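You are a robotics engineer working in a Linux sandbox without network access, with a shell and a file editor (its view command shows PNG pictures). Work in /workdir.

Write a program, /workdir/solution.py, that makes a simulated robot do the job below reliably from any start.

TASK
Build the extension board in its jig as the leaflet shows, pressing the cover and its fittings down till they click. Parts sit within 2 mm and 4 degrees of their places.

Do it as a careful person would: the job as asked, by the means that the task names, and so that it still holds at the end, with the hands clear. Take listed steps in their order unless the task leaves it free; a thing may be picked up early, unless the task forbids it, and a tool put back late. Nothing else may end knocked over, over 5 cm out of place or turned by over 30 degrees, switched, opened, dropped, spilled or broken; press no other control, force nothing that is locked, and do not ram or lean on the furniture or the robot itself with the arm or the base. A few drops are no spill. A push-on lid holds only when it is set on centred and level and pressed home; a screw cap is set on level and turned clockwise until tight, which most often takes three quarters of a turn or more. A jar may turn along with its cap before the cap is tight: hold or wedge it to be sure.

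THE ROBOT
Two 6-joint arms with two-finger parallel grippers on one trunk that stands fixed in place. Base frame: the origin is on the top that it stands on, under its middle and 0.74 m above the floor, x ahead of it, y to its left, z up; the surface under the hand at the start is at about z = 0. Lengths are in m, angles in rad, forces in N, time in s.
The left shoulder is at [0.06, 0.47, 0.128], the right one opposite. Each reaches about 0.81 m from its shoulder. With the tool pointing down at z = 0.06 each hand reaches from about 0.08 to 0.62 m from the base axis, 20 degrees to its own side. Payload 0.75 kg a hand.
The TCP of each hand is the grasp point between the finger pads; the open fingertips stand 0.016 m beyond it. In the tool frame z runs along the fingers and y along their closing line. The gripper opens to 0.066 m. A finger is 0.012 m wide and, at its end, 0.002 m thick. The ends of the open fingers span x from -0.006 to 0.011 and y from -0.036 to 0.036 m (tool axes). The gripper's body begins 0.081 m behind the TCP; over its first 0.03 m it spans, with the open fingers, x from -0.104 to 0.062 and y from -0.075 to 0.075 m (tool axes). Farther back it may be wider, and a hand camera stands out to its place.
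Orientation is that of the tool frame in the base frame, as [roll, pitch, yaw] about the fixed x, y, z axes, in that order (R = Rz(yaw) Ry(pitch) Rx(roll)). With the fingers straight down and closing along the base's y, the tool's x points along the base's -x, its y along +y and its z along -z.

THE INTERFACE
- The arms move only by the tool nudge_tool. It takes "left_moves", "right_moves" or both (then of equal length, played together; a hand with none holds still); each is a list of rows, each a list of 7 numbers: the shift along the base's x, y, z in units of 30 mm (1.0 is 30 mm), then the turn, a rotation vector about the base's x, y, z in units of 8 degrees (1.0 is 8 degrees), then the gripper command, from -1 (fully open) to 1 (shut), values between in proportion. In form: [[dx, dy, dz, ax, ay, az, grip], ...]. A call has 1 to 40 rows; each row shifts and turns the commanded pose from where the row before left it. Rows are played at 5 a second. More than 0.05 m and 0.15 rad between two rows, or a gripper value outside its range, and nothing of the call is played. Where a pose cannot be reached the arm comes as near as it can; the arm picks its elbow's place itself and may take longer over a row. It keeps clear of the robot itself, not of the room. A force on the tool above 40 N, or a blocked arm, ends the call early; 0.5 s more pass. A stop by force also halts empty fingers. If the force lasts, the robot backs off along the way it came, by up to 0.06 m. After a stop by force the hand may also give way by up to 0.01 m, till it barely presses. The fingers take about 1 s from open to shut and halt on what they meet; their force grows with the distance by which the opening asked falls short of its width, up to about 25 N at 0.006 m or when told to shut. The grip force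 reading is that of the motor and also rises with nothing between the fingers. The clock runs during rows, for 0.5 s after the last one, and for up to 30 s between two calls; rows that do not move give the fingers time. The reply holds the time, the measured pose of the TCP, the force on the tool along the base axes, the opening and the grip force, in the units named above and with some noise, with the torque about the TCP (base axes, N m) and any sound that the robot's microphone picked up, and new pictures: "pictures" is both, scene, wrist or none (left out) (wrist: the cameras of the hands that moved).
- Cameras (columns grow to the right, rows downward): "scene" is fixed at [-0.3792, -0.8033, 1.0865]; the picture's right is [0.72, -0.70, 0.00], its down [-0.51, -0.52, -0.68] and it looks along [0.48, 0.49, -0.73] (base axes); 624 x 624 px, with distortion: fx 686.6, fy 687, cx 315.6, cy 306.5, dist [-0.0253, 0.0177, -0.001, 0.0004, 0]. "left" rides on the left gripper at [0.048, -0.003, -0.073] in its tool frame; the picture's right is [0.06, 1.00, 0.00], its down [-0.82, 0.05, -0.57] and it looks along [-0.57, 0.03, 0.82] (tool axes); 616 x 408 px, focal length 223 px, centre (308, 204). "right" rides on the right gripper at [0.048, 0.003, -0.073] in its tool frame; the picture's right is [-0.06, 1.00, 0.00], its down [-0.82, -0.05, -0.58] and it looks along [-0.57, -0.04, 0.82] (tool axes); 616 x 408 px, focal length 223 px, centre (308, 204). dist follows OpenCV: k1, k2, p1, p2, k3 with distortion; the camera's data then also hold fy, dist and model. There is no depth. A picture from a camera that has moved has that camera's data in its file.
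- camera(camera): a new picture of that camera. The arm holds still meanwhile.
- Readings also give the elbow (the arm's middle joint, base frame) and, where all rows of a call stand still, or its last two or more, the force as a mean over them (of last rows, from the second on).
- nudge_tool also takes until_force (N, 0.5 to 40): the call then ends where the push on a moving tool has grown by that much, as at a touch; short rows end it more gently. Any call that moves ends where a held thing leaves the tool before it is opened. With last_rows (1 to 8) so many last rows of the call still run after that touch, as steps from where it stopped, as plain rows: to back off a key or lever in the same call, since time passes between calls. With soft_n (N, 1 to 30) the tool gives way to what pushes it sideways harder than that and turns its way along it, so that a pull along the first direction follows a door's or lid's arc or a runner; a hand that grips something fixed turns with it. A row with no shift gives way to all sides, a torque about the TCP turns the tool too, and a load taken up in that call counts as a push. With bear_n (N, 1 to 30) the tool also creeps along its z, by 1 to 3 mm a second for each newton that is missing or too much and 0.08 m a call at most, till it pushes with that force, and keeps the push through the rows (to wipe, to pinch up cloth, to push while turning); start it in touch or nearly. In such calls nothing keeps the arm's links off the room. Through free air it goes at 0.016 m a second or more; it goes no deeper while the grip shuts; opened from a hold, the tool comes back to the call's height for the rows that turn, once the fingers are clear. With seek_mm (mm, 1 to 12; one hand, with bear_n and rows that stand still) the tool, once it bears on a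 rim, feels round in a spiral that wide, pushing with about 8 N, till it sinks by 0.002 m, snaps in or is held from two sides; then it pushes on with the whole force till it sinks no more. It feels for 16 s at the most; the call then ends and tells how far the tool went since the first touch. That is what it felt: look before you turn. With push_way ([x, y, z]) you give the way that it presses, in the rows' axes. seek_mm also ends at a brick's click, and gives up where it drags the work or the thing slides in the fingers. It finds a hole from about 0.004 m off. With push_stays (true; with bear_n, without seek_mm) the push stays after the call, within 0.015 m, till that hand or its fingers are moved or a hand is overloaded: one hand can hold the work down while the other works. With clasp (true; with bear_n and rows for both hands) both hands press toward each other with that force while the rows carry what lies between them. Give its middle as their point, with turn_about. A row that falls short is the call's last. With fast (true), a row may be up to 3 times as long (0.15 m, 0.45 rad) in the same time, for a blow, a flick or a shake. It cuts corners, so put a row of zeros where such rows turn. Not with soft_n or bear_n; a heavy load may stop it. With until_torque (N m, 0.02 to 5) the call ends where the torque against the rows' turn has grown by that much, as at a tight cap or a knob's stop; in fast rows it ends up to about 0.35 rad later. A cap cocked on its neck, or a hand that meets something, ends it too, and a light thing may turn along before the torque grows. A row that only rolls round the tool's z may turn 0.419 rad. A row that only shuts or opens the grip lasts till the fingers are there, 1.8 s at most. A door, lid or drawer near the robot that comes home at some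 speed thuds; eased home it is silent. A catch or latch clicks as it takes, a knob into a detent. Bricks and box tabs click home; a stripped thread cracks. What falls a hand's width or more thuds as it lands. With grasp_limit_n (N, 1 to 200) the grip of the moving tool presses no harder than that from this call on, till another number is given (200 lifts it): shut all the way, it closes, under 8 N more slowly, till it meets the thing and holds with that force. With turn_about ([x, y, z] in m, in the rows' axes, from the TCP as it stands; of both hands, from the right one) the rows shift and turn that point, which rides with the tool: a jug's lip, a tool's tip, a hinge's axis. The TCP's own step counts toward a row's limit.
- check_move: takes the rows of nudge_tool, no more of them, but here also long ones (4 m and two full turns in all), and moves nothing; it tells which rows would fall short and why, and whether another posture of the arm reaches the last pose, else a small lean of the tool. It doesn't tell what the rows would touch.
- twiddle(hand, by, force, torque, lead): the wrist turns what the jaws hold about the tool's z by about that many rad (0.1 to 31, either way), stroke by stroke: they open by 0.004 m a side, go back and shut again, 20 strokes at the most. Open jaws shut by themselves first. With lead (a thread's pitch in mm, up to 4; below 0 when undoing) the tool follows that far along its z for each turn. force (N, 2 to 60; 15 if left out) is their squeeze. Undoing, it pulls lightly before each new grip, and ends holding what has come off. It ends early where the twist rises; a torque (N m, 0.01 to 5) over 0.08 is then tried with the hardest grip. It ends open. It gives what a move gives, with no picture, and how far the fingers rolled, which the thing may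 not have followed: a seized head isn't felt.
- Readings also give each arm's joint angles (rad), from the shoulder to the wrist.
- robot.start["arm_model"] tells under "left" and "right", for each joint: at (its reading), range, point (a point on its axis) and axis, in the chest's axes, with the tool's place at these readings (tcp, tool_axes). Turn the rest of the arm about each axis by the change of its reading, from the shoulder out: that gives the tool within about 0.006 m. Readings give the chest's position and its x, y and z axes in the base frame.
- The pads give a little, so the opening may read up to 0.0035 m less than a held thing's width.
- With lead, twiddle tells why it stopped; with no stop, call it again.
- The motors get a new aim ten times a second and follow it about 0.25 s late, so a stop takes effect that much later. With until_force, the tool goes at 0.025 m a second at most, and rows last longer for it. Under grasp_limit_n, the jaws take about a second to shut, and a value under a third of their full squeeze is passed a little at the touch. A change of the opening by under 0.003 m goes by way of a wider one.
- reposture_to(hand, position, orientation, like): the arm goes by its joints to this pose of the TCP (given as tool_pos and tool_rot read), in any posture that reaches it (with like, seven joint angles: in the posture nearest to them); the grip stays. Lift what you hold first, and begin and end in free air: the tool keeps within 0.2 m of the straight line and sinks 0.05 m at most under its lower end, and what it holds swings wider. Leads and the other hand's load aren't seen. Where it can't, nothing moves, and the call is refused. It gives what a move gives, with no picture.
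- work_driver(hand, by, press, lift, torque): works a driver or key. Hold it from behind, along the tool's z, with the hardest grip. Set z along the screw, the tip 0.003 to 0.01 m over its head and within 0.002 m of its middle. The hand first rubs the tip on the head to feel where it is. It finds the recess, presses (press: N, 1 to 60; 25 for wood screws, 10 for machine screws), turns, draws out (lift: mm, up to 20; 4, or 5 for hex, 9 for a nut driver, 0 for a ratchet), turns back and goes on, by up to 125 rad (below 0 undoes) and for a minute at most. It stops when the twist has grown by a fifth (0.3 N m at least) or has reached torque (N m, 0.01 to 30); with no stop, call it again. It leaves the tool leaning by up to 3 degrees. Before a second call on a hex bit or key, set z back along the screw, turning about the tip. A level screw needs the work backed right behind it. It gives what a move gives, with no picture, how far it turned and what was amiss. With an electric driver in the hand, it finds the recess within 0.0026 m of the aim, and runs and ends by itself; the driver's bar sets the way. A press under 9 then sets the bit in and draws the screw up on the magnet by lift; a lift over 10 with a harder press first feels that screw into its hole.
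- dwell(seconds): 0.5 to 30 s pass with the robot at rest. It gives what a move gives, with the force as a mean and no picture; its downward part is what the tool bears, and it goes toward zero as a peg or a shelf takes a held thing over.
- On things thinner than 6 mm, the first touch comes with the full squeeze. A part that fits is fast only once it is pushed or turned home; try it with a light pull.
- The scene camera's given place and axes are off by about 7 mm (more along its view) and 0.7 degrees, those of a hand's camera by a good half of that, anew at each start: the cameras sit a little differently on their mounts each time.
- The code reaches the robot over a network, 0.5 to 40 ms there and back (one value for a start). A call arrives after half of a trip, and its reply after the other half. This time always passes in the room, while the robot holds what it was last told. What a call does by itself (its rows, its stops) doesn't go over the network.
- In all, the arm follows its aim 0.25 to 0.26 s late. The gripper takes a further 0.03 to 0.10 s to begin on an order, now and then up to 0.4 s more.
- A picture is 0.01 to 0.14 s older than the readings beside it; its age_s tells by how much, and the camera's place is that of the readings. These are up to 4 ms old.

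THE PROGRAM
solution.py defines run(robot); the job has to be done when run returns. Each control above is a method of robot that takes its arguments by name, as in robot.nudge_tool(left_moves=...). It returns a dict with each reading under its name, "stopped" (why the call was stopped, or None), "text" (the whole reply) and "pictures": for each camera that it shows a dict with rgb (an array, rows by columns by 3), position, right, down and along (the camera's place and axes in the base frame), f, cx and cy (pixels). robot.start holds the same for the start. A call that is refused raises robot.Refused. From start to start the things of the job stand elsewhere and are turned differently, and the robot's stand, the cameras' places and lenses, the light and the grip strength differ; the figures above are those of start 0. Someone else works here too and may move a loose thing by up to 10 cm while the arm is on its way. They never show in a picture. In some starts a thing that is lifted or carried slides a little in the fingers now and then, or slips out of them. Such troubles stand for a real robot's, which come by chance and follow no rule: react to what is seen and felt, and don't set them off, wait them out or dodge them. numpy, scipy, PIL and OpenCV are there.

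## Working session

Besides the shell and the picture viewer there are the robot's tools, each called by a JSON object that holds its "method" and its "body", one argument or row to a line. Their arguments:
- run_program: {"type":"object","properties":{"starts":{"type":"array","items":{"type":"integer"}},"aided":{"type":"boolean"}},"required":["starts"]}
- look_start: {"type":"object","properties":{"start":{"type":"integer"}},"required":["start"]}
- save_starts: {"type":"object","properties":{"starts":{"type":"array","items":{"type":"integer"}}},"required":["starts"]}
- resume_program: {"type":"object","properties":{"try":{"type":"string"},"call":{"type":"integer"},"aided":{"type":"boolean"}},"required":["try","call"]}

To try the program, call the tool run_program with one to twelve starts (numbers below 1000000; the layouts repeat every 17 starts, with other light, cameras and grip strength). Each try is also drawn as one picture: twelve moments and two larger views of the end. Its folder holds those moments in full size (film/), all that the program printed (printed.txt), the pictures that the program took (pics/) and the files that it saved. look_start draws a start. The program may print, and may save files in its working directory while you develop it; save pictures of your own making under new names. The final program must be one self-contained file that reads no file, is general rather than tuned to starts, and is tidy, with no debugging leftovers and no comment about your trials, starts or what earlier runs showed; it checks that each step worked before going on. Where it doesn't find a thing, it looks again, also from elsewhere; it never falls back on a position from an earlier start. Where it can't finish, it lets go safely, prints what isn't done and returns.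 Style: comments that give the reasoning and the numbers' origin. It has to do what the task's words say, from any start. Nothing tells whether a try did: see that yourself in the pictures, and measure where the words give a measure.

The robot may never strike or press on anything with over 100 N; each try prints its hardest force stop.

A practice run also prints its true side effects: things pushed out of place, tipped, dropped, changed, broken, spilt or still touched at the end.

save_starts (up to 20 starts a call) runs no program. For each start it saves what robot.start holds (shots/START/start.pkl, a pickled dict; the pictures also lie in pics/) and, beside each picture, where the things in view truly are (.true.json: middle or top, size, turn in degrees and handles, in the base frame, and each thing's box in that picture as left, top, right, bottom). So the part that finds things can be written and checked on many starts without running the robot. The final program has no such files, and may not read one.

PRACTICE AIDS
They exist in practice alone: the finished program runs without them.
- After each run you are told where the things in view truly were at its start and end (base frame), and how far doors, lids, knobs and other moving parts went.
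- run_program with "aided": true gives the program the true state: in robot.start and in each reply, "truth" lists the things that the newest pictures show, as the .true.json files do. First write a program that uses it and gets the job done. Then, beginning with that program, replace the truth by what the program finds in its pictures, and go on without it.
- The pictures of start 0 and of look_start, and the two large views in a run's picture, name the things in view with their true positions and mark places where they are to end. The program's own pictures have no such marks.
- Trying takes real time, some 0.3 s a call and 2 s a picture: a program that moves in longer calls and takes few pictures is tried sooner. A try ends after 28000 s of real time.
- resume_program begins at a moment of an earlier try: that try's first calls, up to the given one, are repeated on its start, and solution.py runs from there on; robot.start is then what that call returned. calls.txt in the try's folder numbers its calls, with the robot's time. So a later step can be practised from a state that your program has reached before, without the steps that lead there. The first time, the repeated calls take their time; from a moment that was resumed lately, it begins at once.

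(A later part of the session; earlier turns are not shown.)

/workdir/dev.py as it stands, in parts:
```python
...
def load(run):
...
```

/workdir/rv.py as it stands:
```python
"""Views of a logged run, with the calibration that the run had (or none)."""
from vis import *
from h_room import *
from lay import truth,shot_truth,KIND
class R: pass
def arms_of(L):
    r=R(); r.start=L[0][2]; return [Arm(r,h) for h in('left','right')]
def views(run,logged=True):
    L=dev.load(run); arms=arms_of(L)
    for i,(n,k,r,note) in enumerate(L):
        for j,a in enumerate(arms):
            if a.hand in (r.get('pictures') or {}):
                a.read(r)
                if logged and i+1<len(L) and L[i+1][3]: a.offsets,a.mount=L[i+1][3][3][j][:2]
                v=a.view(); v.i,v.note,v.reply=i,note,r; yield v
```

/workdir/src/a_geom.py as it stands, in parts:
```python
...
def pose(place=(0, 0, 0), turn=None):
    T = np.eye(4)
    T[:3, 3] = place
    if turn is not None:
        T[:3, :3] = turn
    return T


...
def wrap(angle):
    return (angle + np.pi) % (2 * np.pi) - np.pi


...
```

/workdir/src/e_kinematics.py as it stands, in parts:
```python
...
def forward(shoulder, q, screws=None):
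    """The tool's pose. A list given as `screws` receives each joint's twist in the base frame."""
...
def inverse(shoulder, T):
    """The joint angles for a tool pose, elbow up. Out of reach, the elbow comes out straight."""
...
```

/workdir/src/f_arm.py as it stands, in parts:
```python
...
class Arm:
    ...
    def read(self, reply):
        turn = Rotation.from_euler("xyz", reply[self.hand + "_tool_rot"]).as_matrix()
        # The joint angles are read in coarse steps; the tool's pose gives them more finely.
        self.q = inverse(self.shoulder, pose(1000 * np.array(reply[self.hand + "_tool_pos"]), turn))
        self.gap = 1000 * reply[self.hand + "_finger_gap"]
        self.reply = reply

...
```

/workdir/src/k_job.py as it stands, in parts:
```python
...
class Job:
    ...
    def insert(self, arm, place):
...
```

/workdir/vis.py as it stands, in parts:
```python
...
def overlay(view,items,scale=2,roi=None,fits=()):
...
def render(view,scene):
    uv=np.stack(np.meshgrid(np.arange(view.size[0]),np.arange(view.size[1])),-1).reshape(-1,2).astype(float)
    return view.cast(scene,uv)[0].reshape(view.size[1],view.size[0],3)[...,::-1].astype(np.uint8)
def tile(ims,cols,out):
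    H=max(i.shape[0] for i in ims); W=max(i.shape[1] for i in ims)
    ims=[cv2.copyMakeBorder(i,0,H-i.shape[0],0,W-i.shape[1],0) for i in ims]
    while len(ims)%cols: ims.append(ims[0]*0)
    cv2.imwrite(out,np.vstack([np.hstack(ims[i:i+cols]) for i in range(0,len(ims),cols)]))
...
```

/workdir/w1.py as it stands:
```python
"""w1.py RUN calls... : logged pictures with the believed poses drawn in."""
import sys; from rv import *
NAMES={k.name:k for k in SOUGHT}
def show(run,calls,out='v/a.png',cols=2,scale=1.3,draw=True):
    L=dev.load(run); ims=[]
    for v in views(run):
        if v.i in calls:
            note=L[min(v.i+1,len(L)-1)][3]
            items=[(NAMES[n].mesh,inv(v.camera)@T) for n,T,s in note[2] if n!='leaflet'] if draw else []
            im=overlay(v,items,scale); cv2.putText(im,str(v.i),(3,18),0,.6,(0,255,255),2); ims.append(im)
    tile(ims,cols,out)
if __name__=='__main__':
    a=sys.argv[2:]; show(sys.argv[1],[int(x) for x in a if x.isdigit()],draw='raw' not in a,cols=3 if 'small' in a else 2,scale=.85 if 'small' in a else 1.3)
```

View /workdir/start0/pics/000_scene.png

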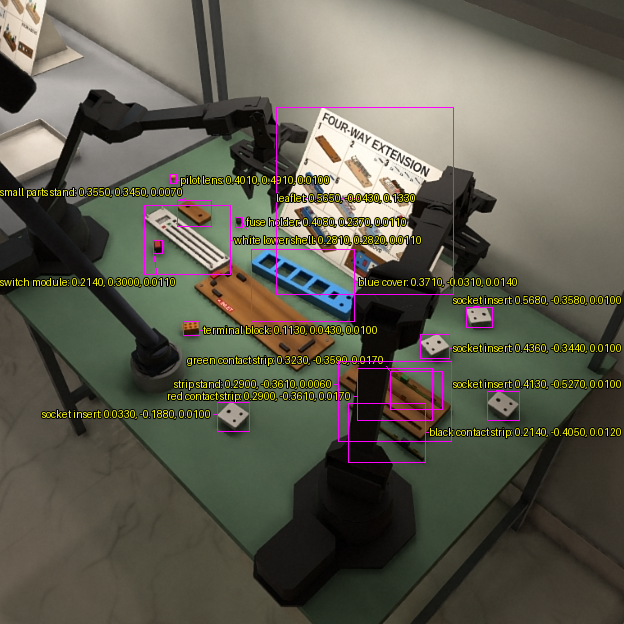

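```bash
cd /workdir && ls runs | tail -30; cat solution.py | tail -60; cat vis.py; grep -v -E ' (check|reject|new) ' runs/017_start20/trace.txt | head -120
```

```text
004_start5
005_start5
006_start0
006_start2
006_start7
007_start0
008_start0
009_start0
010_start0
011_start1
011_start2
011_start3
011_start4
011_start5
011_start7
011_start8
011_start9
012_start17
012_start18
013_start5
014_start5
015_start5
016_start5
017_start17
017_start18
017_start19
017_start20
018_start20
018_start5
019_start20
import sys,pickle; sys.path.insert(0,'/workdir/src'); sys.path.insert(0,'/workdir')
from h_room import *
def run(robot):
    a=Arm(robot,'left'); LOG=[]; rnd=np.random.default_rng(1)
    def call(rows,tag,grip=1,**k):
        rows=[list(np.r_[np.array(r[:3])/30,np.array(r[3:] if len(r)>3 else [0,0,0])/(8*DEG),grip]) for r in rows]
        r=robot.nudge_tool(left_moves=rows,pictures='none',**k); a.read(r); LOG.append((tag,np.array(rows),a.q,r['left_contact_force'],r['left_torque'],r['time']))
    try:
        G=pose((290,40,130),rot(-Z*1.57)@DOWN); a.follow(joint_path(a,[a.q,a.joints(G)]))
        back=np.array([-7,-3.6,15]); sh=np.diff([0,1,1,.67,.42,.2,.07,0,0]); app=sh[:,None]*back; O=[0,0,0]
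        call(app,'first')
        for k in range(24): call([O,O],'still')
        call(app,'first')
        for k in range(24): call([[0,0,.001*(-1)**k],O],'tiny')
        call(app,'first')
        for k in range(24): call([[0,0,.1*(-1)**k],O],'0.1')
        for k in range(14): call(np.vstack([app,[O]*6]),'rest')
        slow=np.diff(np.r_[0,1,1,np.linspace(1,0,25),0])[:,None]*back
        for k in range(14): call(slow,'slow')
        for k in range(14): call(np.diff([0,1,1,1,0,0,0,0])[:,None]*back,'jump')
        T=a.tool
        for k in range(10):
            call([back,back,O],'up'); r=robot.reposture_to(hand='left',position=list(T[:3,3]/1000),orientation=list(Rotation.from_matrix(T[:3,:3]).as_euler('xyz'))); a.read(r)
            LOG.append(('repo',np.zeros((1,7)),a.q,r['left_contact_force'],r['left_torque'],r['time']))
    finally: pickle.dump(LOG,open('log.pkl','wb'))
import sys; sys.path.insert(0,'/workdir/src')
sys.path.insert(0,"/workdir"); from d_vision import *
import dev
np.set_printoptions(precision=2,suppress=True,linewidth=200)
def campose(p): 
    R=np.array([p['right'],p['down'],p['along']]).T
    return pose(np.array(p['position'])*1000,Rotation.from_matrix(R).as_matrix())
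def overlay(view,items,scale=2,roi=None,fits=()):
    im=cv2.resize(np.clip(255*(view.rgb/255)**0.8,0,255).astype(np.uint8)[...,::-1],None,fx=scale,fy=scale,interpolation=cv2.INTER_CUBIC)
    for f in fits:
        if not f.count: continue
        e=f.edges; mv,_=e.offsets(f.T); miss,w=e.nearest(mv,0.6)
        for uv,ww in zip(view.project(carry(f.T,e.X)),w):
            cv2.circle(im,tuple(np.round(((uv+.5)*scale-.5)*16).astype(int)),16,(0,255,255) if ww>0.1 else (255,0,255),-1,cv2.LINE_AA,4)
    for m,T in items:
        X,uv,n,_,_=view.edge_points(m,T,1.5)
        if not len(X): continue
        d=np.maximum(view.cast(items,uv+.1*n)[1],view.cast(items,uv-.1*n)[1])
        for p in uv[d>carry(T,X)[:,2]-.3]:
            cv2.circle(im,tuple(np.round(((p+.5)*scale-.5)*16).astype(int)),8,(255,255,0),-1,cv2.LINE_AA,4)
    if roi is not None:
        x0,y0,x1,y1=[int(a*scale) for a in roi]; im=im[max(y0,0):y1,max(x0,0):x1]
    return im
def render(view,scene):
    uv=np.stack(np.meshgrid(np.arange(view.size[0]),np.arange(view.size[1])),-1).reshape(-1,2).astype(float)
    return view.cast(scene,uv)[0].reshape(view.size[1],view.size[0],3)[...,::-1].astype(np.uint8)
def tile(ims,cols,out):
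    H=max(i.shape[0] for i in ims); W=max(i.shape[1] for i in ims)
    ims=[cv2.copyMakeBorder(i,0,H-i.shape[0],0,W-i.shape[1],0) for i in ims]
    while len(ims)%cols: ims.append(ims[0]*0)
    cv2.imwrite(out,np.vstack([np.hstack(ims[i:i+cols]) for i in range(0,len(ims),cols)]))
def rectify(view,T,z,x0,x1,y0,y1,k=6,grid=10):
    xs=np.arange(x0,x1,1/k); ys=np.arange(y1,y0,-1/k)
    g=np.stack(np.meshgrid(xs,ys),-1); g=np.concatenate([g,np.full(g.shape[:2]+(1,),z)],-1)
    im=np.clip(255*(np.clip(view.sample(view.project(carry(T,g))),0,255)/255)**.8,0,255).astype(np.uint8)[...,::-1].copy()
    for x in range(int(np.ceil(x0/grid))*grid,int(x1),grid):
        c=int(round((x-x0)*k)); im[::3,c]=(0,255,255); cv2.putText(im,str(x),(c+1,10),0,.35,(0,255,255))
    for y in range(int(np.ceil(y0/grid))*grid,int(y1),grid):
        c=int(round((y1-y)*k)); im[min(c,len(im)-1),::3]=(0,255,255); cv2.putText(im,str(y),(1,c-1),0,.35,(0,255,255))
    return im
10 lost red strip 0.22 1.00 [324.6 -274.7 5.0] (0.20 368 7.45)
13 reg 0.54 231 [1.1 4.3 3.8 0.2 0.2 0.2]
14 reg 0.53 82 [-0.9 -2.8 -2.3 -0.4 -0.0 0.1]
17 reg 0.51 252 [0.1 -0.8 2.2 0.1 -0.2 0.0]
18 reg 0.56 129 [-0.1 0.9 -0.2 0.1 0.0 0.1]
20 reg 0.53 151 [1.2 0.1 -0.6 -0.1 -0.1 -0.0]
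22 reg 0.57 85 [0.0 0.3 -0.6 0.2 0.1 0.1]
25 reg 0.60 110 [0.4 0.2 -0.8 0.2 0.0 0.1]
26 reg 0.44 325 [-0.8 1.0 -0.3 0.1 0.1 0.0]
26 lost red strip 0.13 1.00 [132.1 -243.4 0.0] None
26 == shell 99.00
26 plan shell left 0.78 66 [338.8 348.4 0.0] [-4.0 0.0 -18.5 0.0 0.0 0.0]
28 plan shell left 0.78 66 [338.7 348.5 -0.0] [-4.0 0.0 -18.5 0.0 0.0 0.0]
30 home [0.8 -0.5 1.0] 0.08
35 grasp 57.00 [0.4 -0.0 1.2 -0.0 -0.1 0.3] -0.39
35 hand 0.39 0.39 450 [0.3 0.1 -0.1 -0.3 0.0 0.2] [1.1 0.1 -0.1 -0.7 0.2 0.3] 57.00
36 hand 0.39 0.39 450 [0.0 0.0 -0.1 -0.0 -0.1 -0.0] [0.2 -0.0 -0.1 -0.1 -0.1 -0.0] 57.00
37 hand 0.42 0.42 450 [0.2 -0.0 0.2 -0.2 0.2 0.1] [0.8 -0.1 0.2 -0.3 0.2 0.0] 57.00
37 reg 0.70 214 [-0.1 0.5 -0.4 0.1 -0.1 -0.0]
38 home [1.5 -0.1 -0.7] 0.20
39 home [-1.6 -0.2 0.9] 0.09
40 home [0.4 0.4 1.3] 0.19
41 hand 0.42 0.42 450 [-0.1 -0.1 0.0 -0.1 0.0 -0.0] [-0.1 -0.1 0.1 -0.3 -0.0 -0.0] 57.00
41 reg 0.66 285 [0.0 -0.0 -0.4 -0.0 -0.1 -0.1]
42 home [0.0 0.6 -1.0] 0.18
43 home [0.7 -0.2 3.0] 0.05
44 home [-1.0 -1.1 0.9] 0.15
45 home [-0.2 -0.9 0.4] 0.15
46 home [0.2 0.5 0.5] 0.05
47 home [0.6 0.2 3.3] 0.11
48 home [0.5 -1.1 -0.5] 0.18
48 over [-1.1 -0.6 10.5 0.0 -0.1 -0.2]
49 in [0.1 0.3 9.1 0.3 -0.6 -0.2] ()
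50 EV blocked shell
52 home [-0.8 0.4 -2.9] 0.31
53 home [0.7 0.7 -2.0] 0.13
54 hand 0.42 0.42 450 [-0.0 -0.0 0.0 -0.1 0.2 0.0] [-0.1 -0.0 0.1 -0.3 0.2 0.0] 57.00
54 reg 0.68 266 [0.1 -0.0 -0.1 -0.1 -0.1 -0.1]
55 home [-0.2 0.7 -0.1] 0.17
56 home [-0.1 -0.6 2.5] 0.14
57 home [2.1 -0.8 2.7] 0.18
58 home [0.5 -1.5 2.0] 0.24
59 home [-1.8 -0.4 1.4] 0.16
60 home [0.8 0.6 -0.8] 0.05
61 home [-1.2 0.1 -1.5] 0.07
61 over [0.1 1.2 11.5 0.0 -0.1 -0.0]
64 in [0.8 1.9 6.5 0.3 -0.6 -0.1] ()
65 EV blocked shell
67 home [-0.6 1.1 -2.9] 0.30
68 home [0.4 0.6 -1.7] 0.16
69 hand 0.42 0.42 450 [-0.2 -0.0 0.0 -0.1 0.6 0.0] [0.2 -0.0 0.0 -0.1 0.7 0.0] 57.00
69 reg 0.67 266 [0.1 -0.1 -0.1 0.0 -0.0 -0.0]
70 home [0.3 -0.4 0.9] 0.31
71 home [0.1 -0.8 0.2] 0.34
72 home [-0.6 0.4 -2.0] 0.20
73 home [-0.0 -0.1 0.1] 0.20
73 over [-0.1 0.8 9.9 0.0 0.1 0.2]
79 in [1.6 0.5 0.4 0.2 -0.6 -0.0] ()
82 reg 0.56 450 [0.3 0.2 -0.1 -0.3 -0.1 0.0]
82 board 0.54 450 [0.3 0.0 -0.1 -0.0 0.0 -0.0]
82 seat shell 0.53 0.54 [1.2 -0.0 -0.1 -0.0 0.3 0.0] False
82 == red strip 245.10
82 plan red strip right 0.36 20 [126.7 -244.6 0.0] [50.0 0.0 -30.0 -0.0 -0.0 -180.0]
84 reg 0.43 450 [3.0 -0.4 -3.1 -0.3 -0.2 0.2]
84 board 0.37 160 [0.6 0.0 0.2 0.3 0.0 -0.0]
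84 lost red strip 0.30 0.62 [121.3 -242.7 0.0] (0.09 263 5.33)
84 EV setback red strip hover the red strip is not where it was                 
85 reg 0.48 450 [0.5 0.2 -0.4 -0.2 0.2 0.0]
85 board 0.44 193 [0.8 -0.0 0.3 0.5 -0.0 -0.1]
85 == red strip 251.60
86 reg 0.36 304 [-0.5 -1.2 -0.5 -0.2 0.0 -0.0]
86 board 0.11 72 [0.0 -0.3 0.2 -0.0 0.0 0.0]
86 plan red strip right 0.35 20 [125.4 -243.8 0.0] [50.0 0.0 -30.0 -0.0 -0.0 -180.0]
87 reg 0.00 0 [0.0 0.0 0.0 0.0 0.0 0.0]
87 lost red strip 0.36 0.62 [125.1 -245.8 0.0] (0.09 258 4.48)
87 EV setback red strip hover the red strip is not where it was                    
88 reg 0.00 0 [0.0 0.0 0.0 0.0 0.0 0.0]
88 == red strip 251.60
89 reg 0.35 174 [-1.5 0.8 2.2 -0.1 0.3 -0.6]
89 board 0.57 23 [0.6 0.2 0.0 -0.0 0.0 0.1]
91 reg 0.00 0 [0.0 0.0 0.0 0.0 0.0 0.0]
91 plan red strip right 0.34 20 [125.4 -244.4 0.0] [50.0 0.0 -30.0 -0.0 -0.0 -180.0]
92 reg 0.44 430 [0.4 -0.9 -0.2 -0.1 0.1 0.2]
92 board 0.41 150 [0.9 -0.1 0.2 0.3 -0.0 -0.2]
92 lost red strip 0.28 0.62 [126.3 -243.2 0.0] (0.08 303 5.29)
92 EV setback red strip hover the red strip is not where it was                         
93 reg 0.47 450 [-0.7 -0.8 0.2 -0.3 0.2 0.1]
93 board 0.41 185 [0.9 0.1 0.3 0.5 -0.0 -0.2]
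93 == red strip 251.60
94 reg 0.41 443 [-0.1 0.0 -0.5 -0.0 -0.0 -0.1]
94 board 0.37 113 [-0.5 -0.9 0.2 0.1 0.1 -0.2]
94 lost black strip 0.15 1.00 [126.6 -244.8 0.0] None
94 plan red strip right 0.35 20 [126.1 -243.3 0.0] [50.0 0.0 -30.0 -0.0 -0.0 -180.0]
95 reg 0.00 0 [0.0 0.0 0.0 0.0 0.0 0.0]
95 lost red strip 0.34 0.67 [128.5 -256.4 0.0] (0.09 322 4.17)
95 EV setback red strip hover the red strip is not where it was                            
96 reg 0.00 0 [0.0 0.0 0.0 0.0 0.0 0.0]
96 == red strip 251.60
97 reg 0.43 447 [0.0 -0.0 -0.4 -0.0 -0.0 -0.1]
97 board 0.37 114 [-1.0 -1.1 0.1 0.0 -0.0 -0.2]
97 plan red strip right 0.35 20 [125.7 -243.1 0.0] [50.0 0.0 -30.0 -0.0 -0.0 -180.0]
98 reg 0.00 0 [0.0 0.0 0.0 0.0 0.0 0.0]
98 lost red strip 0.32 0.62 [128.4 -256.6 0.0] (0.11 272 4.25)
98 EV setback red strip hover the red strip is not where it was                               
99 reg 0.00 0 [0.0 0.0 0.0 0.0 0.0 0.0]
99 == red strip 251.60
100 reg 0.42 447 [-0.1 -0.1 -0.2 -0.0 0.0 -0.1]
100 board 0.35 116 [-1.2 -1.1 0.0 0.0 -0.0 -0.3]
100 plan red strip right 0.35 20 [125.6 -243.0 0.0] [50.0 0.0 -30.0 -0.0 -0.0 -180.0]
101 lost red strip 0.34 0.62 [128.3 -256.0 0.0] (0.10 272 4.11)
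101 EV setback red strip hover the red strip is not where it was                                  
102 reg 0.00 0 [0.0 0.0 0.0 0.0 0.0 0.0]
103 end 46.60
```

```bash
cd /workdir && sed -n 44,52p runs/017_start20/calls.txt | cut -c1-200; cat > solution.py <<'E'
import sys,pickle; sys.path.insert(0,'/workdir/src'); sys.path.insert(0,'/workdir')
import numpy as np
def run(robot):
    f=open('out.txt','w')
    def call(tag,rows,**k):
        rows=[list(np.r_[np.array(r[:3])/30,0,0,0,1]) for r in rows]
        r=robot.nudge_tool(left_moves=rows,pictures='wrist',**k)
        t=[t for t in r.get('truth',[]) if 'shell' in t['name']]
        print(tag,r['time'],np.round(np.array(r['left_tool_pos'])*1000,1),r['left_contact_force'],r['stopped'],t and (t[0]['centre'],t[0]['yaw'],t[0]['tilt']),file=f)
        if k: print('   ',r['text'][:900].replace('\n',' | '),[x for x in r if not x.startswith(('left','right'))],file=f,flush=True)
        return r
    O=[0,0,0]
    call('start',[O])
    for d in ([4,0,0],[0,4,0],[-4,-3,0]):
        call('up',[[0,0,6],d,O,[0,0,-3],O])
        call('seek',[O,O],bear_n=5,seek_mm=5,push_way=[0,0,-1])
        call('still',[O,O])
        call('up',[[0,0,6],[0,0,6],O])
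E
```

```text
44 181.9 s nudge_tool
45 184.0 s nudge_tool
46 186.1 s nudge_tool
47 188.3 s nudge_tool
48 190.4 s nudge_tool
49 192.1 s nudge_tool
50 192.8 s nudge_tool
51 193.9 s nudge_tool
52 196.1 s nudge_tool
```

{"method": "resume_program", "body": {
  "try": "017_start20",
  "call": 47,
  "aided": true
}}

```text
start 20: the program ran to its end; ended at 237 s after 13 calls; force stops 0; side effects: eb shell is still touched; picture: runs/020_start20/film.png
truly, at the start (base frame, m): white lower shell middle [0.333, 0.354, 0.011], turned -88.0 degrees; red contact strip middle [0.33, -0.275, 0.017], turned -90.0 degrees; green contact strip middle [0.363, -0.275, 0.017], turned -90.0 degrees; black contact strip middle [0.129, -0.244, 0.012], turned 106.0 degrees; terminal block middle [0.127, 0.169, 0.01], turned 163.0 degrees; blue cover middle [0.411, -0.019, 0.014], turned 96.0 degrees; socket insert middle [0.588, -0.245, 0.01], turned -81.0 degrees; socket insert middle [0.323, -0.439, 0.01], turned 41.0 degrees; socket insert middle [0.361, -0.522, 0.01], turned 166.0 degrees; socket insert middle [0.583, -0.335, 0.01], turned 47.0 degrees; switch module middle [0.401, 0.23, 0.011], turned 166.0 degrees; fuse holder middle [0.173, 0.264, 0.011], turned -30.0 degrees; pilot lens middle [0.408, 0.328, 0.01], turned 3.0 degrees; leaflet middle [0.621, 0.138, 0.133], turned -90.0 degrees; strip stand middle [0.33, -0.275, 0.006], turned -90.0 degrees; small parts stand middle [0.405, 0.395, 0.007], turned -90.0 degrees
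truly, at the end (base frame, m): white lower shell middle [0.299, 0.027, 0.026], turned -90.0 degrees; red contact strip middle [0.33, -0.275, 0.017], turned -90.0 degrees; green contact strip middle [0.363, -0.275, 0.017], turned -90.0 degrees; black contact strip middle [0.129, -0.244, 0.012], turned 106.0 degrees; terminal block middle [0.127, 0.169, 0.01], turned 163.0 degrees; blue cover middle [0.411, -0.019, 0.014], turned 96.0 degrees; socket insert middle [0.588, -0.245, 0.01], turned -81.0 degrees; socket insert middle [0.323, -0.439, 0.01], turned 41.0 degrees; socket insert middle [0.361, -0.522, 0.01], turned 166.0 degrees; socket insert middle [0.583, -0.335, 0.01], turned 47.0 degrees; switch module middle [0.401, 0.23, 0.011], turned 166.0 degrees; pilot lens middle [0.408, 0.328, 0.01], turned 3.0 degrees; strip stand middle [0.33, -0.275, 0.006], turned -90.0 degrees; leaflet middle [0.621, 0.138, 0.133], turned -90.0 degrees; small parts stand middle [0.405, 0.395, 0.007], turned -90.0 degrees
```

```bash
cd /workdir && cat runs/020_start20/out.txt
```

```text
start 189.0 [302.8  27.8  33. ] [2.3, -7.8, 0.8] None ([0.299, 0.029, 0.028], -90.0, 1)
up 190.5 [306.3  30.6  35. ] [-1.4, 0.6, -1.0] None ([0.303, 0.032, 0.03], -90.0, 1)
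seek 202.9 [302.6  26.9  26.2] [-1.0, 2.1, 0.7] stopped in row 2 (left hand): it sank and bears again, or is held from two sides; the commanded pose is now the measured one ([0.3, 0.027, 0.022], -90.0, 1)
    time: 202.9 | left_tool_pos: [0.3026, 0.0269, 0.0262] | left_tool_rot: [-3.14, 0.021, 1.569] | left_contact_force: [-1.0, 2.1, 0.7] | left_mean force: [0.57, -1.71, 6.19] | left_torque: [-0.01, 0.06, 0.02] | left_finger_gap: 0.057 | left_grasp_force: 33.2 | left_joint angles: [1.065, 0.623, 0.0, 1.326, 0.012, 1.176, -0.513] | left_elbow: [0.168, 0.2747, 0.3369] | right_tool_pos: [0.2983, -0.4799, 0.2021] | right_tool_rot: [-3.117, 0.033, -3.087] | right_contact_force: [-0.3, -0.2, 0.2] | right_mean force: [0.91, 0.32, 0.03] | right_torque: [-0.02, 0.0, -0.04] | right_finger_gap: 0.0141 | right_grasp_force: 0.0 | right_joint angles: [-0.023, -0.419, 0.0, 2.072, -0.023, 1.454, -0.075] | right_elbow: [-0.007, -0.4679, 0.426] | left joints allow a turn about the tool's z of: [2.443, -3.491] | the left tool went since the first touch: [-0.0056, -0.0012, -0.0071] | chest position: [-0.0001, 0.0, 0.128] | chest axes: [[1.0, 0.0, 0.0], [0 ['stopped', 'text', 'time', 'the left tool went since the first touch', 'chest position', 'chest axes', 'stopped in row 2 (left hand)', 'truth', 'pictures']
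still 203.8 [302.7  26.9  26.2] [-0.6, 1.4, -0.5] None ([0.3, 0.027, 0.022], -90.0, 1)
up 204.9 [302.3  27.9  30.2] [1.0, -1.2, -3.5] None ([0.299, 0.028, 0.025], -90.0, 1)
up 206.5 [301.9  30.6  34.9] [4.4, -9.6, -2.5] None ([0.299, 0.031, 0.03], -90.0, 1)
seek 225.2 [302.3  28.2  27.1] [1.9, 5.8, 6.5] None ([0.299, 0.027, 0.022], -90.0, 2)
    time: 225.2 | left_tool_pos: [0.3023, 0.0282, 0.0271] | left_tool_rot: [3.12, 0.047, 1.569] | left_contact_force: [1.9, 5.8, 6.5] | left_mean force: [0.69, -0.79, 6.4] | left_torque: [-0.28, 0.12, -0.68] | left_finger_gap: 0.057 | left_grasp_force: 33.6 | left_joint angles: [1.066, 0.595, 0.0, 1.375, 0.005, 1.122, -0.508] | left_elbow: [0.1649, 0.28, 0.3431] | right_tool_pos: [0.2983, -0.48, 0.2023] | right_tool_rot: [-3.117, 0.035, -3.088] | right_contact_force: [0.7, -0.1, 0.3] | right_mean force: [0.56, 0.2, 0.02] | right_torque: [-0.01, 0.02, 0.0] | right_finger_gap: 0.0141 | right_grasp_force: 0.0 | right_joint angles: [-0.023, -0.419, 0.0, 2.072, -0.023, 1.454, -0.075] | right_elbow: [-0.008, -0.468, 0.4261] | left joints allow a turn about the tool's z of: [2.443, -3.491] | the left tool went since the first touch: [-0.001, 0.0011, 0.0005] | chest position: [-0.0001, 0.0, 0.128] | chest axes: [[1.0, 0.0, 0.0001], [0.0, 1.0, ['stopped', 'text', 'time', 'the left tool went since the first touch', 'chest position', 'chest axes', 'truth', 'pictures']
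still 226.1 [302.3  28.2  27.1] [1.4, 4.2, 7.1] None ([0.299, 0.027, 0.022], -90.0, 2)
up 227.3 [302.2  28.4  27.9] [5.0, -2.7, -3.7] None ([0.299, 0.027, 0.023], -90.0, 2)
up 228.8 [301.5  28.3  32.2] [4.5, 2.5, -2.2] None ([0.298, 0.027, 0.028], -90.0, 3)
seek 235.2 [302.3  28.   26.9] [-3.0, 4.6, -2.2] stopped in row 2 (left hand): it sank and bears again, or is held from two sides; the commanded pose is now the measured one ([0.299, 0.027, 0.022], -90.0, 2)
    time: 235.2 | left_tool_pos: [0.3023, 0.028, 0.0269] | left_tool_rot: [3.122, 0.016, 1.591] | left_contact_force: [-3.0, 4.6, -2.2] | left_mean force: [3.87, 2.66, 5.97] | left_torque: [-0.18, -0.08, -0.03] | left_finger_gap: 0.0573 | left_grasp_force: 32.9 | left_joint angles: [1.073, 0.614, 0.0, 1.34, -0.012, 1.166, -0.473] | left_elbow: [0.1659, 0.2749, 0.339] | right_tool_pos: [0.2982, -0.48, 0.2024] | right_tool_rot: [-3.117, 0.035, -3.088] | right_contact_force: [0.4, 0.1, 0.4] | right_mean force: [0.33, 0.14, -0.03] | right_torque: [0.02, -0.01, -0.04] | right_finger_gap: 0.0141 | right_grasp_force: 0.1 | right_joint angles: [-0.023, -0.419, 0.0, 2.072, -0.023, 1.454, -0.075] | right_elbow: [-0.008, -0.468, 0.4261] | left joints allow a turn about the tool's z of: [2.443, -3.491] | the left tool went since the first touch: [0.0003, -0.0001, -0.0026] | chest position: [-0.0001, 0.0, 0.128] | chest axes: [[1.0, 0.0, 0.0], [0. ['stopped', 'text', 'time', 'the left tool went since the first touch', 'chest position', 'chest axes', 'stopped in row 2 (left hand)', 'truth', 'pictures']
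still 236.2 [302.3  28.   27. ] [-2.1, 4.7, -0.9] None ([0.299, 0.027, 0.022], -90.0, 2)
up 237.3 [302.3  27.9  30.8] [2.0, -3.3, -6.0] None ([0.299, 0.027, 0.026], -90.0, 2)
```

```bash
cd /workdir && grep -v -E ' (check|reject|new|reg|board|hand) ' runs/012_start17/trace.txt | cut -c1-110 | head -90; grep -c . runs/012_start18/trace.txt
```

```text
12 lost green strip 0.02 1.00 [326.8 -359.3 5.0] None
22 lost black strip -0.10 1.00 [219.7 -407.2 0.0] None
30 == shell 158.70
30 plan shell left 0.81 66 [284.1 280.4 0.0] [-4.0 0.0 -18.5 0.0 0.0 0.0]
31 plan shell left 0.81 66 [282.9 280.8 0.0] [-4.0 0.0 -18.5 0.0 0.0 0.0]
36 grasp 57.30 [0.4 -0.2 0.7 -0.1 0.0 -0.3] -0.39
42 EV setback shell insert something is in the left hand's way      
44 == shell 186.60
44 plan shell right 98.62 66 [250.8 -27.4 0.0] [4.0 0.0 -18.5 -0.0 -0.0 -180.0]
46 plan shell right 98.62 66 [251.0 -23.0 0.0] [4.0 0.0 -18.5 -0.0 -0.0 -180.0]
46 EV setback shell hover there is no room to take the shell                
47 == shell 194.90
47 plan shell right 98.63 66 [249.7 -22.8 0.0] [4.0 0.0 -18.5 -0.0 -0.0 -180.0]
48 plan shell right 98.63 66 [249.7 -22.6 0.0] [4.0 0.0 -18.5 -0.0 -0.0 -180.0]
48 EV setback shell hover there is no room to take the shell                  
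49 == shell 194.90
49 plan shell right 98.63 66 [249.5 -23.0 0.0] [4.0 0.0 -18.5 -0.0 -0.0 -180.0]
50 plan shell right 98.63 66 [249.2 -22.6 0.0] [4.0 0.0 -18.5 -0.0 -0.0 -180.0]
50 EV setback shell hover there is no room to take the shell                    
51 == shell 194.90
51 plan shell right 98.63 66 [248.9 -23.0 0.0] [4.0 0.0 -18.5 -0.0 -0.0 -180.0]
52 plan shell right 98.63 66 [248.9 -22.5 0.0] [4.0 0.0 -18.5 -0.0 -0.0 -180.0]
52 EV setback shell hover there is no room to take the shell                      
53 == shell 194.90
53 plan shell right 98.63 66 [249.0 -22.9 0.0] [4.0 0.0 -18.5 -0.0 -0.0 -180.0]
54 plan shell right 98.63 66 [248.8 -22.4 0.0] [4.0 0.0 -18.5 -0.0 -0.0 -180.0]
54 EV setback shell hover there is no room to take the shell                        
56 end 49.48
426
```

```bash
cd /workdir && grep -v -E ' (check|reject|new|reg|board|hand|plan|home) ' runs/012_start18/trace.txt | cut -c1-110 | head -70; ls runs/006* runs/007*| head -30
```

```text
16 == shell 70.50
22 grasp 57.30 [0.2 0.0 0.1 0.0 0.1 0.1] -0.34
33 over [0.1 0.0 10.2 0.1 0.1 0.0]
34 in [0.4 -0.4 7.3 0.1 -0.1 -0.1] ()
35 in [1.2 -0.5 4.2 0.2 -0.4 -0.1] ()
36 pushed [1.3 -0.6 1.9 0.2 -0.4 -0.1] ()
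39 seat shell 0.61 [1.2 -0.2 0.2 -0.6 0.3 0.1] False
39 == red strip 106.80
46 grasp 7.00 [0.3 0.4 0.9 -0.1 -0.0 0.2] 0.86
56 over [-0.3 -0.1 9.7 -0.1 0.1 -0.1]
57 in [0.3 -0.2 6.5 -0.1 0.0 -0.1] ()
58 in [0.7 -0.3 1.4 -0.1 -0.1 -0.0] ()
59 pushed [0.1 0.1 0.6 0.0 0.1 -0.0] ()
62 seat red strip 0.37 [-0.2 -0.1 -0.9 -0.1 -0.3 0.1] False
62 == green strip 113.70
68 grasp 7.00 [-0.5 -0.0 0.8 -0.2 0.1 -0.5] 0.06
73 over [0.2 -0.0 10.0 0.1 0.0 -0.2]
74 in [0.3 -0.2 4.5 0.1 0.0 -0.1] ()
75 in [0.1 -0.2 1.1 0.2 0.1 0.0] ()
76 pushed [0.0 -0.1 -0.6 0.2 0.0 0.0] ()
79 seat green strip 0.37 [-0.4 -0.5 -0.7 -0.6 1.2 0.4] False
79 == black strip 113.70
87 grasp 7.00 [0.4 -0.8 0.7 0.1 0.1 0.1] -0.04
98 over [0.3 0.0 10.2 0.1 -0.1 0.2]
99 in [-0.3 0.5 6.2 0.1 -0.2 -0.2] ()
100 in [-1.6 1.0 1.8 0.1 -0.0 -0.1] ()
101 pushed [-0.7 0.1 -1.4 0.1 0.1 -0.1] ()
104 seat black strip 0.36 [0.2 -0.3 0.8 0.5 -0.2 0.2] False
104 == terminal block 113.70
112 grasp 17.00 [-0.2 -0.3 0.6 0.2 -0.1 0.4] 1.03
123 over [1.5 1.4 11.7 0.4 -0.4 0.1]
124 in [0.6 1.4 8.0 0.2 -0.4 0.4] ()
125 in [0.7 0.9 5.5 0.0 -0.4 0.5] ()
126 pushed [0.8 1.0 5.4 0.0 -0.4 0.5] ()
127 EV blocked terminal block
130 over [-0.4 0.1 10.5 -0.0 0.1 0.4]
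131 in [1.6 1.4 7.4 0.1 -0.4 -0.2] ()
132 in [2.3 2.0 7.2 0.3 -0.8 -0.1] ()
133 pushed [2.2 1.9 7.0 0.3 -0.8 -0.1] ()
134 EV blocked terminal block
140 over [-0.4 0.5 9.5 -0.2 0.1 -0.1]
141 in [0.8 2.1 7.7 -0.0 -0.3 0.2] ()
142 in [1.6 1.9 7.0 -0.2 -0.5 0.3] ()
143 pushed [1.6 1.6 6.6 0.2 -0.4 0.0] ()
144 EV blocked terminal block
153 over [0.3 0.2 9.6 0.1 -0.2 0.0]
154 in [-0.3 -1.2 6.2 0.4 -0.2 0.0] ()
155 in [-0.3 -0.9 2.1 0.3 -0.2 -0.1] ()
156 pushed [-1.1 -1.5 -0.1 0.1 0.1 -0.1] ()
159 seat terminal block 0.44 [-0.3 1.8 3.6 3.9 -0.2 -0.3] False
159 == cover 295.30
172 grasp 57.30 [-0.5 -0.3 -0.3 0.1 -0.2 0.0] -0.10
177 over [-0.2 0.1 12.4 -0.1 -0.1 -0.0]
178 in [0.9 0.2 5.6 0.2 0.0 -0.0] ()
179 in [-0.1 0.4 2.3 0.3 0.2 -0.1] ()
186 press 3 [-17.1 0.8 1.2] (snap)
188 seat cover 0.37 [-0.0 -0.6 0.6 -1.7 0.2 -0.0] False
188 == socket 302.30
199 grasp 38.90 [0.0 0.2 -0.3 -0.1 -0.1 -0.1] 1.32
202 EV setback socket carry the right arm was stopped: stopped in row 12 (right hand): the held thing left the
204 == socket 302.30
215 grasp 45.10 [0.5 -0.9 0.1 0.2 0.2 -0.2] 0.65
226 over [0.9 -0.3 11.2 -0.0 -0.3 0.1]
227 in [-0.1 -0.1 10.7 0.1 0.0 0.1] ()
228 in [0.3 -0.4 2.6 -0.1 0.2 0.2] ()
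235 press 3 [-0.3 -0.6 0.7] (snap)
237 seat socket 0.65 [-0.8 -0.5 1.4 -0.8 3.0 0.2] False
237 == socket 302.30
244 grasp 45.10 [0.6 -0.5 0.3 -0.1 -0.0 -0.1] 0.58
250 EV setback socket insert something is in the right hand's way      
runs/006_start0:
calls.txt
film
film.png
log.pkl
pics
printed.txt
solution.py

runs/006_start2:
calls.txt
film
film.png
log.pkl
pics
printed.txt
solution.py

runs/006_start7:
calls.txt
film
film.png
log.pkl
pics
printed.txt
solution.py

runs/007_start0:
calls.txt
film
```

```bash
cd /workdir && export OMP_NUM_THREADS=1 && python - <<'E'
from rv import *
L=dev.load('012_start18')
print([(i,l[3][0][:5],l[3][1]) for i,l in enumerate(L) if l[2].get('pictures') and l[3] and 'strip' in l[3][0]])
E
```

```text
[(41, 'red s', 'hover'), (42, 'red s', 'close'), (46, 'red s', 'descend'), (47, 'red s', 'lift'), (48, 'red s', 'carry'), (49, 'red s', 'near'), (62, 'red s', 'leave'), (63, 'green', 'hover'), (64, 'green', 'close'), (68, 'green', 'descend'), (69, 'green', 'lift'), (70, 'green', 'carry'), (71, 'green', 'near'), (79, 'green', 'leave'), (80, 'black', 'hover'), (81, 'black', 'close'), (87, 'black', 'descend'), (88, 'black', 'lift'), (89, 'black', 'carry'), (90, 'black', 'near'), (104, 'black', 'leave')]
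```

```bash
cd /workdir && export OMP_NUM_THREADS=1 && cat > w2.py <<'E'
"""w2.py RUN x0 y0 x1 y1 scale cols calls...: raw crops, and with believed poses"""
import sys; from rv import *
NAMES={k.name:k for k in SOUGHT}
run=sys.argv[1]; roi=[int(a) for a in sys.argv[2:6]]; sc=float(sys.argv[6]); cols=int(sys.argv[7]); calls=[int(a) for a in sys.argv[8:] if a.isdigit()]
L=dev.load(run); ims=[]
for v in views(run):
    if v.i in calls:
        note=L[min(v.i+1,len(L)-1)][3]
        items=[(NAMES[n].mesh,inv(v.camera)@T) for n,T,s in note[2] if n!='leaflet']
        im=overlay(v,[],sc,roi); cv2.putText(im,str(v.i),(3,18),0,.6,(0,255,255),2); ims.append(im)
        if 'model' in sys.argv:
            r=cv2.resize(np.clip(255*(render(v,items)/255)**.8,0,255).astype(np.uint8),None,fx=sc,fy=sc,interpolation=cv2.INTER_CUBIC); x0,y0,x1,y1=[int(a*sc) for a in roi]; ims.append(r[y0:y1,x0:x1])
        if 'edges' in sys.argv: ims.append(overlay(v,items,sc,roi))
tile(ims,cols,'v/a.png')
E
python w2.py 012_start18 230 0 390 408 2 6 42 49 81 model
```

```text
(no output)
```

View /workdir/v/a.png

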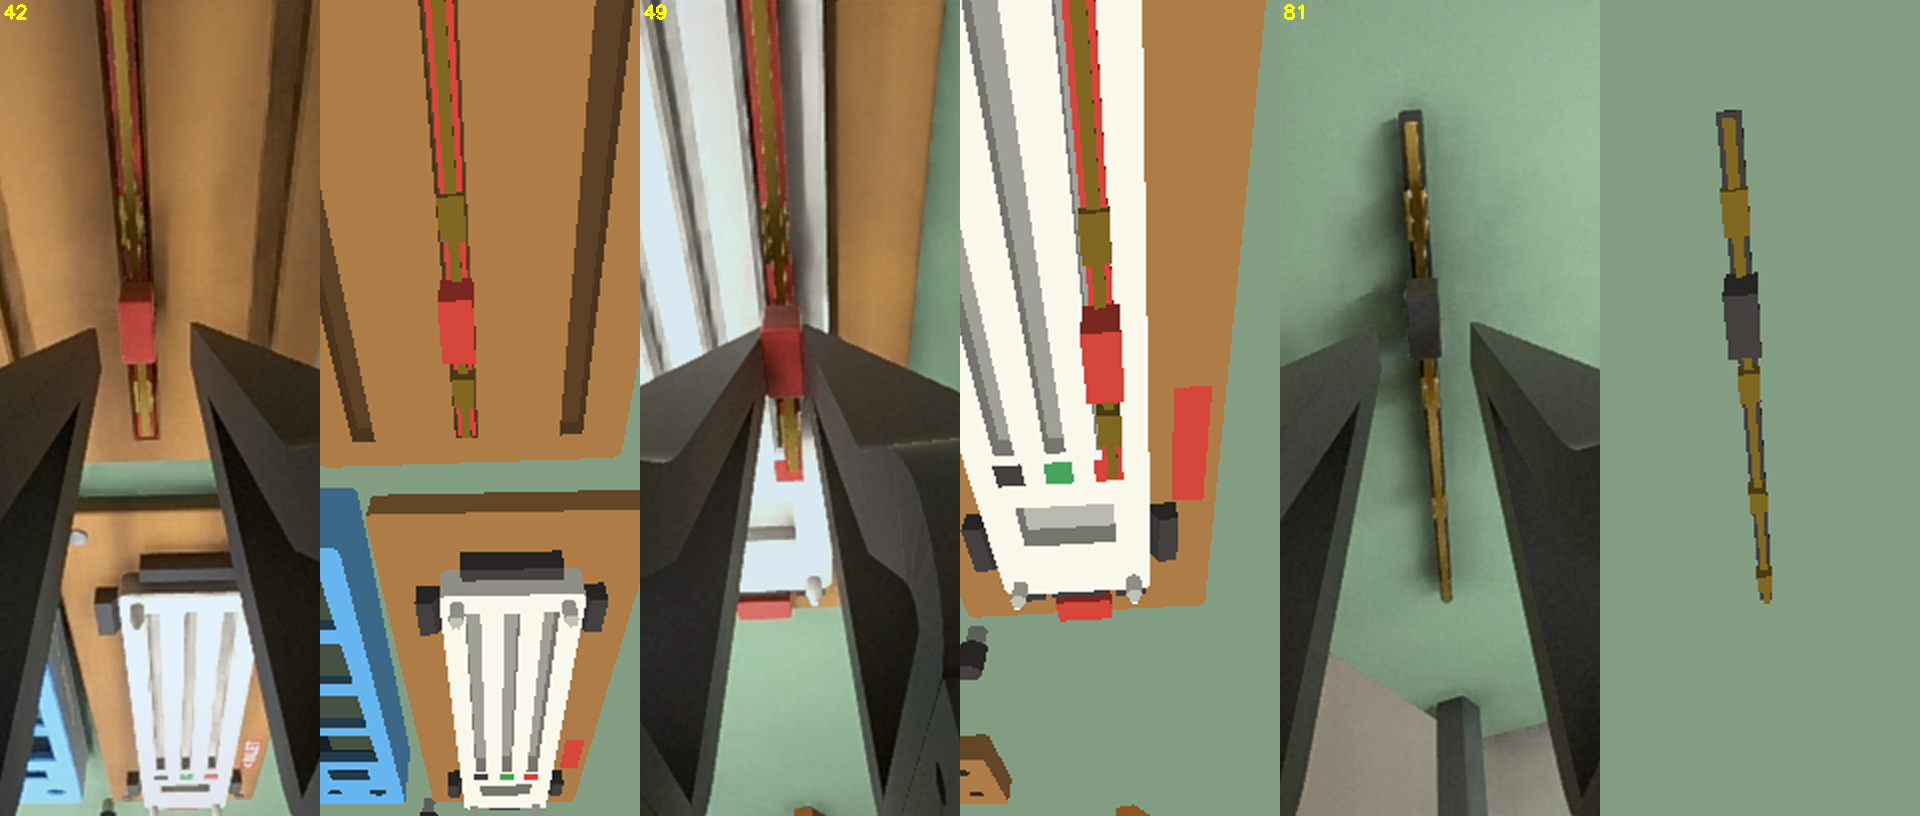

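```bash
cd /workdir && cat d2.py d3.py; export OMP_NUM_THREADS=1; python w1.py 017_start20 10 26 raw
```

```text
from rv import *
from j_lookout import *
import time,pickle
def go(st,show=None):
    L=dev.load(f'011_start{st}'); arms=arms_of(L); room=Room(); lo=Lookout(arms,room); tr=shot_truth(st); ims=[]; rows=[]
    seq=[i for i,(n,k,r,note) in enumerate(L) if r.get('pictures') and (i==0 or note[1]=='survey')]
    for i in seq[:5]:
        for a in arms:
            if a.hand in L[i][2]['pictures']: a.read(L[i][2]); lo.see_fingers(a)
    t0=time.time()
    for i in seq[:1]+seq[5:]:
        for a in arms:
            if a.hand not in L[i][2]['pictures']: continue
            a.read(L[i][2]); v=a.view(); LOG.clear(); s=lo.observe(v)
            if show is not None: ims.append(overlay(v,s.scene,1)); cv2.putText(ims[-1],str(i),(3,18),0,.6,(0,255,255),2)
            for w,name,sc,sh,T,f in LOG:
                c=[U for k,U in tr if k.name==name]
                U=min(c,key=lambda U:np.linalg.norm((T-U)[:2,3])) if c and T is not None else None
                rows.append((st,i,w,name,sc,sh,f,np.linalg.norm((T-U)[:2,3]) if U is not None else -1))
    out=[]
    for t in room.things:
        c=[U for k,U in tr if k is t.kind]; U=min(c,key=lambda U:np.linalg.norm((t.T-U)[:2,3])) if c else flat(0,0)
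        d=np.linalg.norm((t.T-U)[:3,3]); dy=wrap((yaw_of(t.T)-yaw_of(U))*t.kind.turns)/t.kind.turns/DEG
        if d>20 or abs(dy)>6 and t.kind.turns<3: out.append('%s d%.0f y%.0f @%.0f,%.0f'%(t.kind.name,d,dy,*t.T[:2,3]))
    print(st,'%.0fs'%(time.time()-t0),'missing',[k.name for k in SOUGHT if len(room.loose(k))<(4 if k is SOCKET else 1)],'odd',out)
    if show is not None: tile([ims[k] for k in show],3,'v/a.png')
    return rows
if __name__=='__main__':
    rows=sum((go(int(s)) for s in sys.argv[1].split(',')),[]); pickle.dump(rows,open('v/rows%s.pkl'%sys.argv[2],'wb'))
import pickle,numpy as np
rows=pickle.load(open('v/rows0.pkl','rb'))+pickle.load(open('v/rows1.pkl','rb'))
names=dict.fromkeys(r[3] for r in rows)
for n in names:
    R=[r for r in rows if r[3]==n and r[6]]; tol=60 if n=='leaflet' else 35
    t=np.array([(r[4],r[6][0]) for r in R if 0<=r[7]<tol]); f=[r for r in R if r[7]>=tol and r[2]=='new']
    print(n,len(t),'score',np.percentile(t[:,0],[0,10,50]).round(2),'q',np.percentile(t[:,1],[0,10,50]).round(2),'false',len(f),' '.join('%d:%d:%.2f/%.2f'%(r[0],r[1],r[4],r[6][0]) for r in sorted(f,key=lambda r:-r[4]*r[6][0])[:5]))
print('lost true',[(r[0],r[1],r[3],round(float(r[4]),2)) for r in rows if r[2]=='lost' and 0<=r[7]<35])
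print('rejected true',[(r[0],r[1],r[3],round(float(r[4]),2),round(float(r[6][0]),2)) for r in rows if r[2]=='reject' and 0<=r[7]<35])
```

View /workdir/v/a.png

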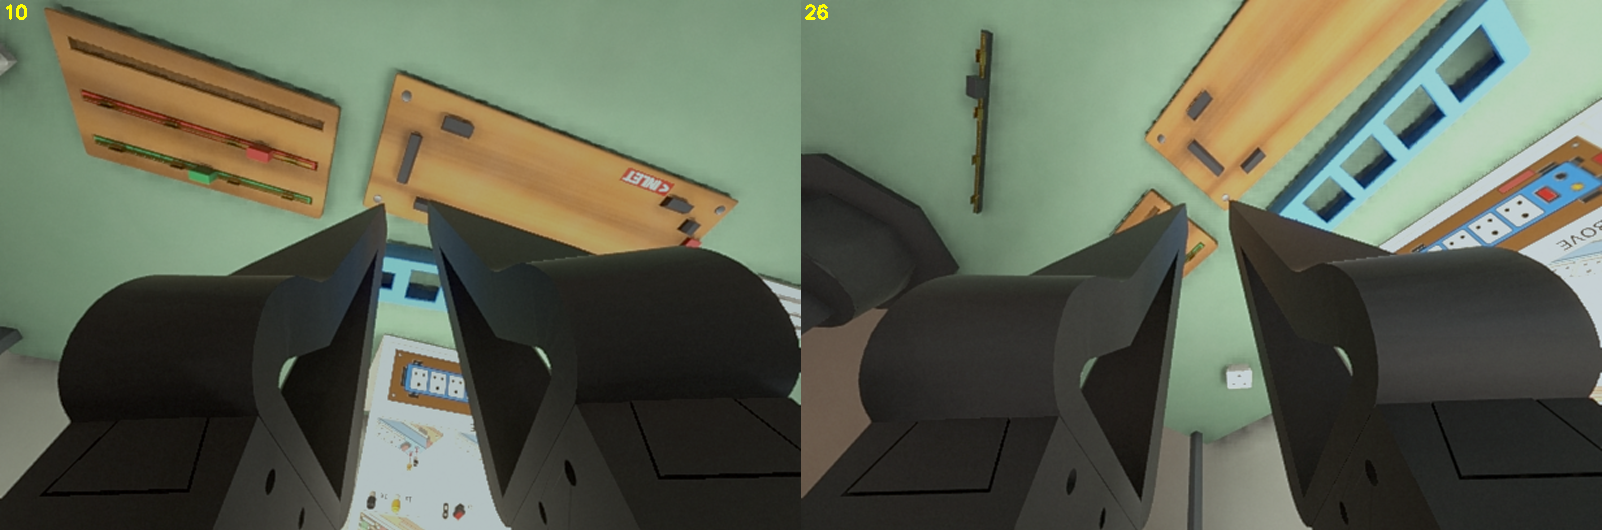

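```bash
cd /workdir && export OMP_NUM_THREADS=1 && cat > q4.py <<'E'
from rv import *
for run in ('012_start18','017_start20','017_start19'):
    L=dev.load(run); arms=arms_of(L)
    for a in arms:
        a.read(L[0][2]); T=forward(a.shoulder,a.q-sag(a.q)); E=[];D=[];TA=[]
        for n,k,r,note in L[1:]:
            rows=k.get(a.hand+'_moves')
            if r.get('stopped'): break
            if not rows: continue
            for w in rows: T=pose(T[:3,3]+30*np.array(w[:3]),rot(np.array(w[3:6])*8*DEG)@T[:3,:3])
            a.read(r); aim=inverse(a.shoulder,T); sc=[]; P=forward(a.shoulder,a.q,sc)[:3,3]
            F=np.array(r[a.hand+'_contact_force']); M=1000*np.array(r[a.hand+'_torque'])+np.cross(P,F)
            tau=np.array(sc)@np.r_[F,M]
            est=a.q-sag(a.q)-tau/STIFFNESS
            E.append(np.r_[(forward(a.shoulder,est)-T)[:3,3],wrap(est-aim)*1000]); D.append(np.r_[(forward(a.shoulder,a.q-sag(a.q))-T)[:3,3],wrap(a.q-sag(a.q)-aim)*1000]); TA.append(tau/STIFFNESS*1000)
        if len(E)>5:
            E=np.array(E);D=np.array(D);TA=np.array(TA); print(run,a.hand,len(E),'\n with force',E.mean(0).round(1),E.std(0).round(1),'\n without  ',D.mean(0).round(1),D.std(0).round(1),'\n slope',np.array([np.polyfit(TA[:,j],D[:,3+j],1)[0] for j in range(6)]))
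E
python q4.py
```

```text
012_start18 left 87 
 with force [ 0.2 -0.3 -0.6 -1.3 -0.5  4.2  2.7 -8.  -3.9] [ 4.3  5.6  4.7  6.4  8.4  6.2  4.3 26.9  6.5] 
 without   [  1.4  -1.2   0.7  -1.   -2.5   2.    2.9 -10.4  -3.6] [ 1.9  2.4  6.4  4.5 11.6  8.7  4.2  5.   6.7] 
 slope [0.3  1.19 0.81 0.3  0.   0.52]
012_start18 right 114 
 with force [ 0.4  0.   0.3 -0.1 -2.2  3.4 -2.7 -4.8  5.5] [ 5.   5.2  5.1  6.   8.8  6.6  3.3 27.5  4.9] 
 without   [ 1.2 -0.   0.6 -0.5 -2.7  2.7 -2.9 -5.9  5.4] [ 1.9  2.   6.1  3.9 11.   8.8  2.8  4.8  6.3] 
 slope [ 0.25  1.33  0.84  0.01 -0.01  0.65]
017_start20 left 68 
 with force [ 1.3  1.5 -1.   2.4  0.3  4.3  4.1 -3.1  2.4] [ 3.2  4.1  3.5  6.1  6.6  6.4  3.3 16.4  5.7] 
 without   [ 0.5 -1.4  1.3 -2.3 -2.7  0.8  2.5 -7.8 -2.9] [1.7 1.9 4.6 3.3 8.6 6.6 2.8 4.3 4.7] 
 slope [ 0.21  1.05  0.54  0.08 -0.    0.35]
017_start20 right 35 
 with force [-0.5  0.3  0.  -0.1  1.   0.6  0.1  2.4 -2.4] [ 3.5  4.6  3.7  5.6  8.4  6.2  4.5 28.7  7.2] 
 without   [ 0.7 -0.4 -0.4 -0.4  1.8  0.6  0.1 -1.8 -1.8] [ 2.   1.8  2.5  4.7  8.4  8.6  4.7  7.2 10. ] 
 slope [0.38 0.41 0.75 0.72 0.01 0.77]
017_start19 left 20 
 with force [-0.5  0.3  0.4 -2.  -0.7 -0.3  2.5  3.1 -1.3] [ 2.5  2.6  1.9  5.1  5.2  3.9  4.1 16.7  6.9] 
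 without   [ 1.3 -0.9  1.3 -1.  -1.8 -3.2  2.8 -1.2 -2. ] [1.3 1.6 2.  5.2 5.4 6.3 3.6 4.  6.7] 
 slope [ 0.51  0.76  0.88  0.05 -0.06  0.48]
017_start19 right 14 
 with force [-0.3  2.3  0.2  3.6  0.   1.2 -3.3 -5.   2.9] [ 4.   3.8  3.4  7.9  8.6  5.2  5.3 30.   5.2] 
 without   [ 1.2 -0.4 -0.2  3.2  0.4  1.7 -3.7 -3.1  1.2] [1.2 1.5 2.4 6.5 8.  9.2 3.7 5.1 7.2] 
 slope [ 0.19 -0.76  0.88 -0.24 -0.02  0.77]
```

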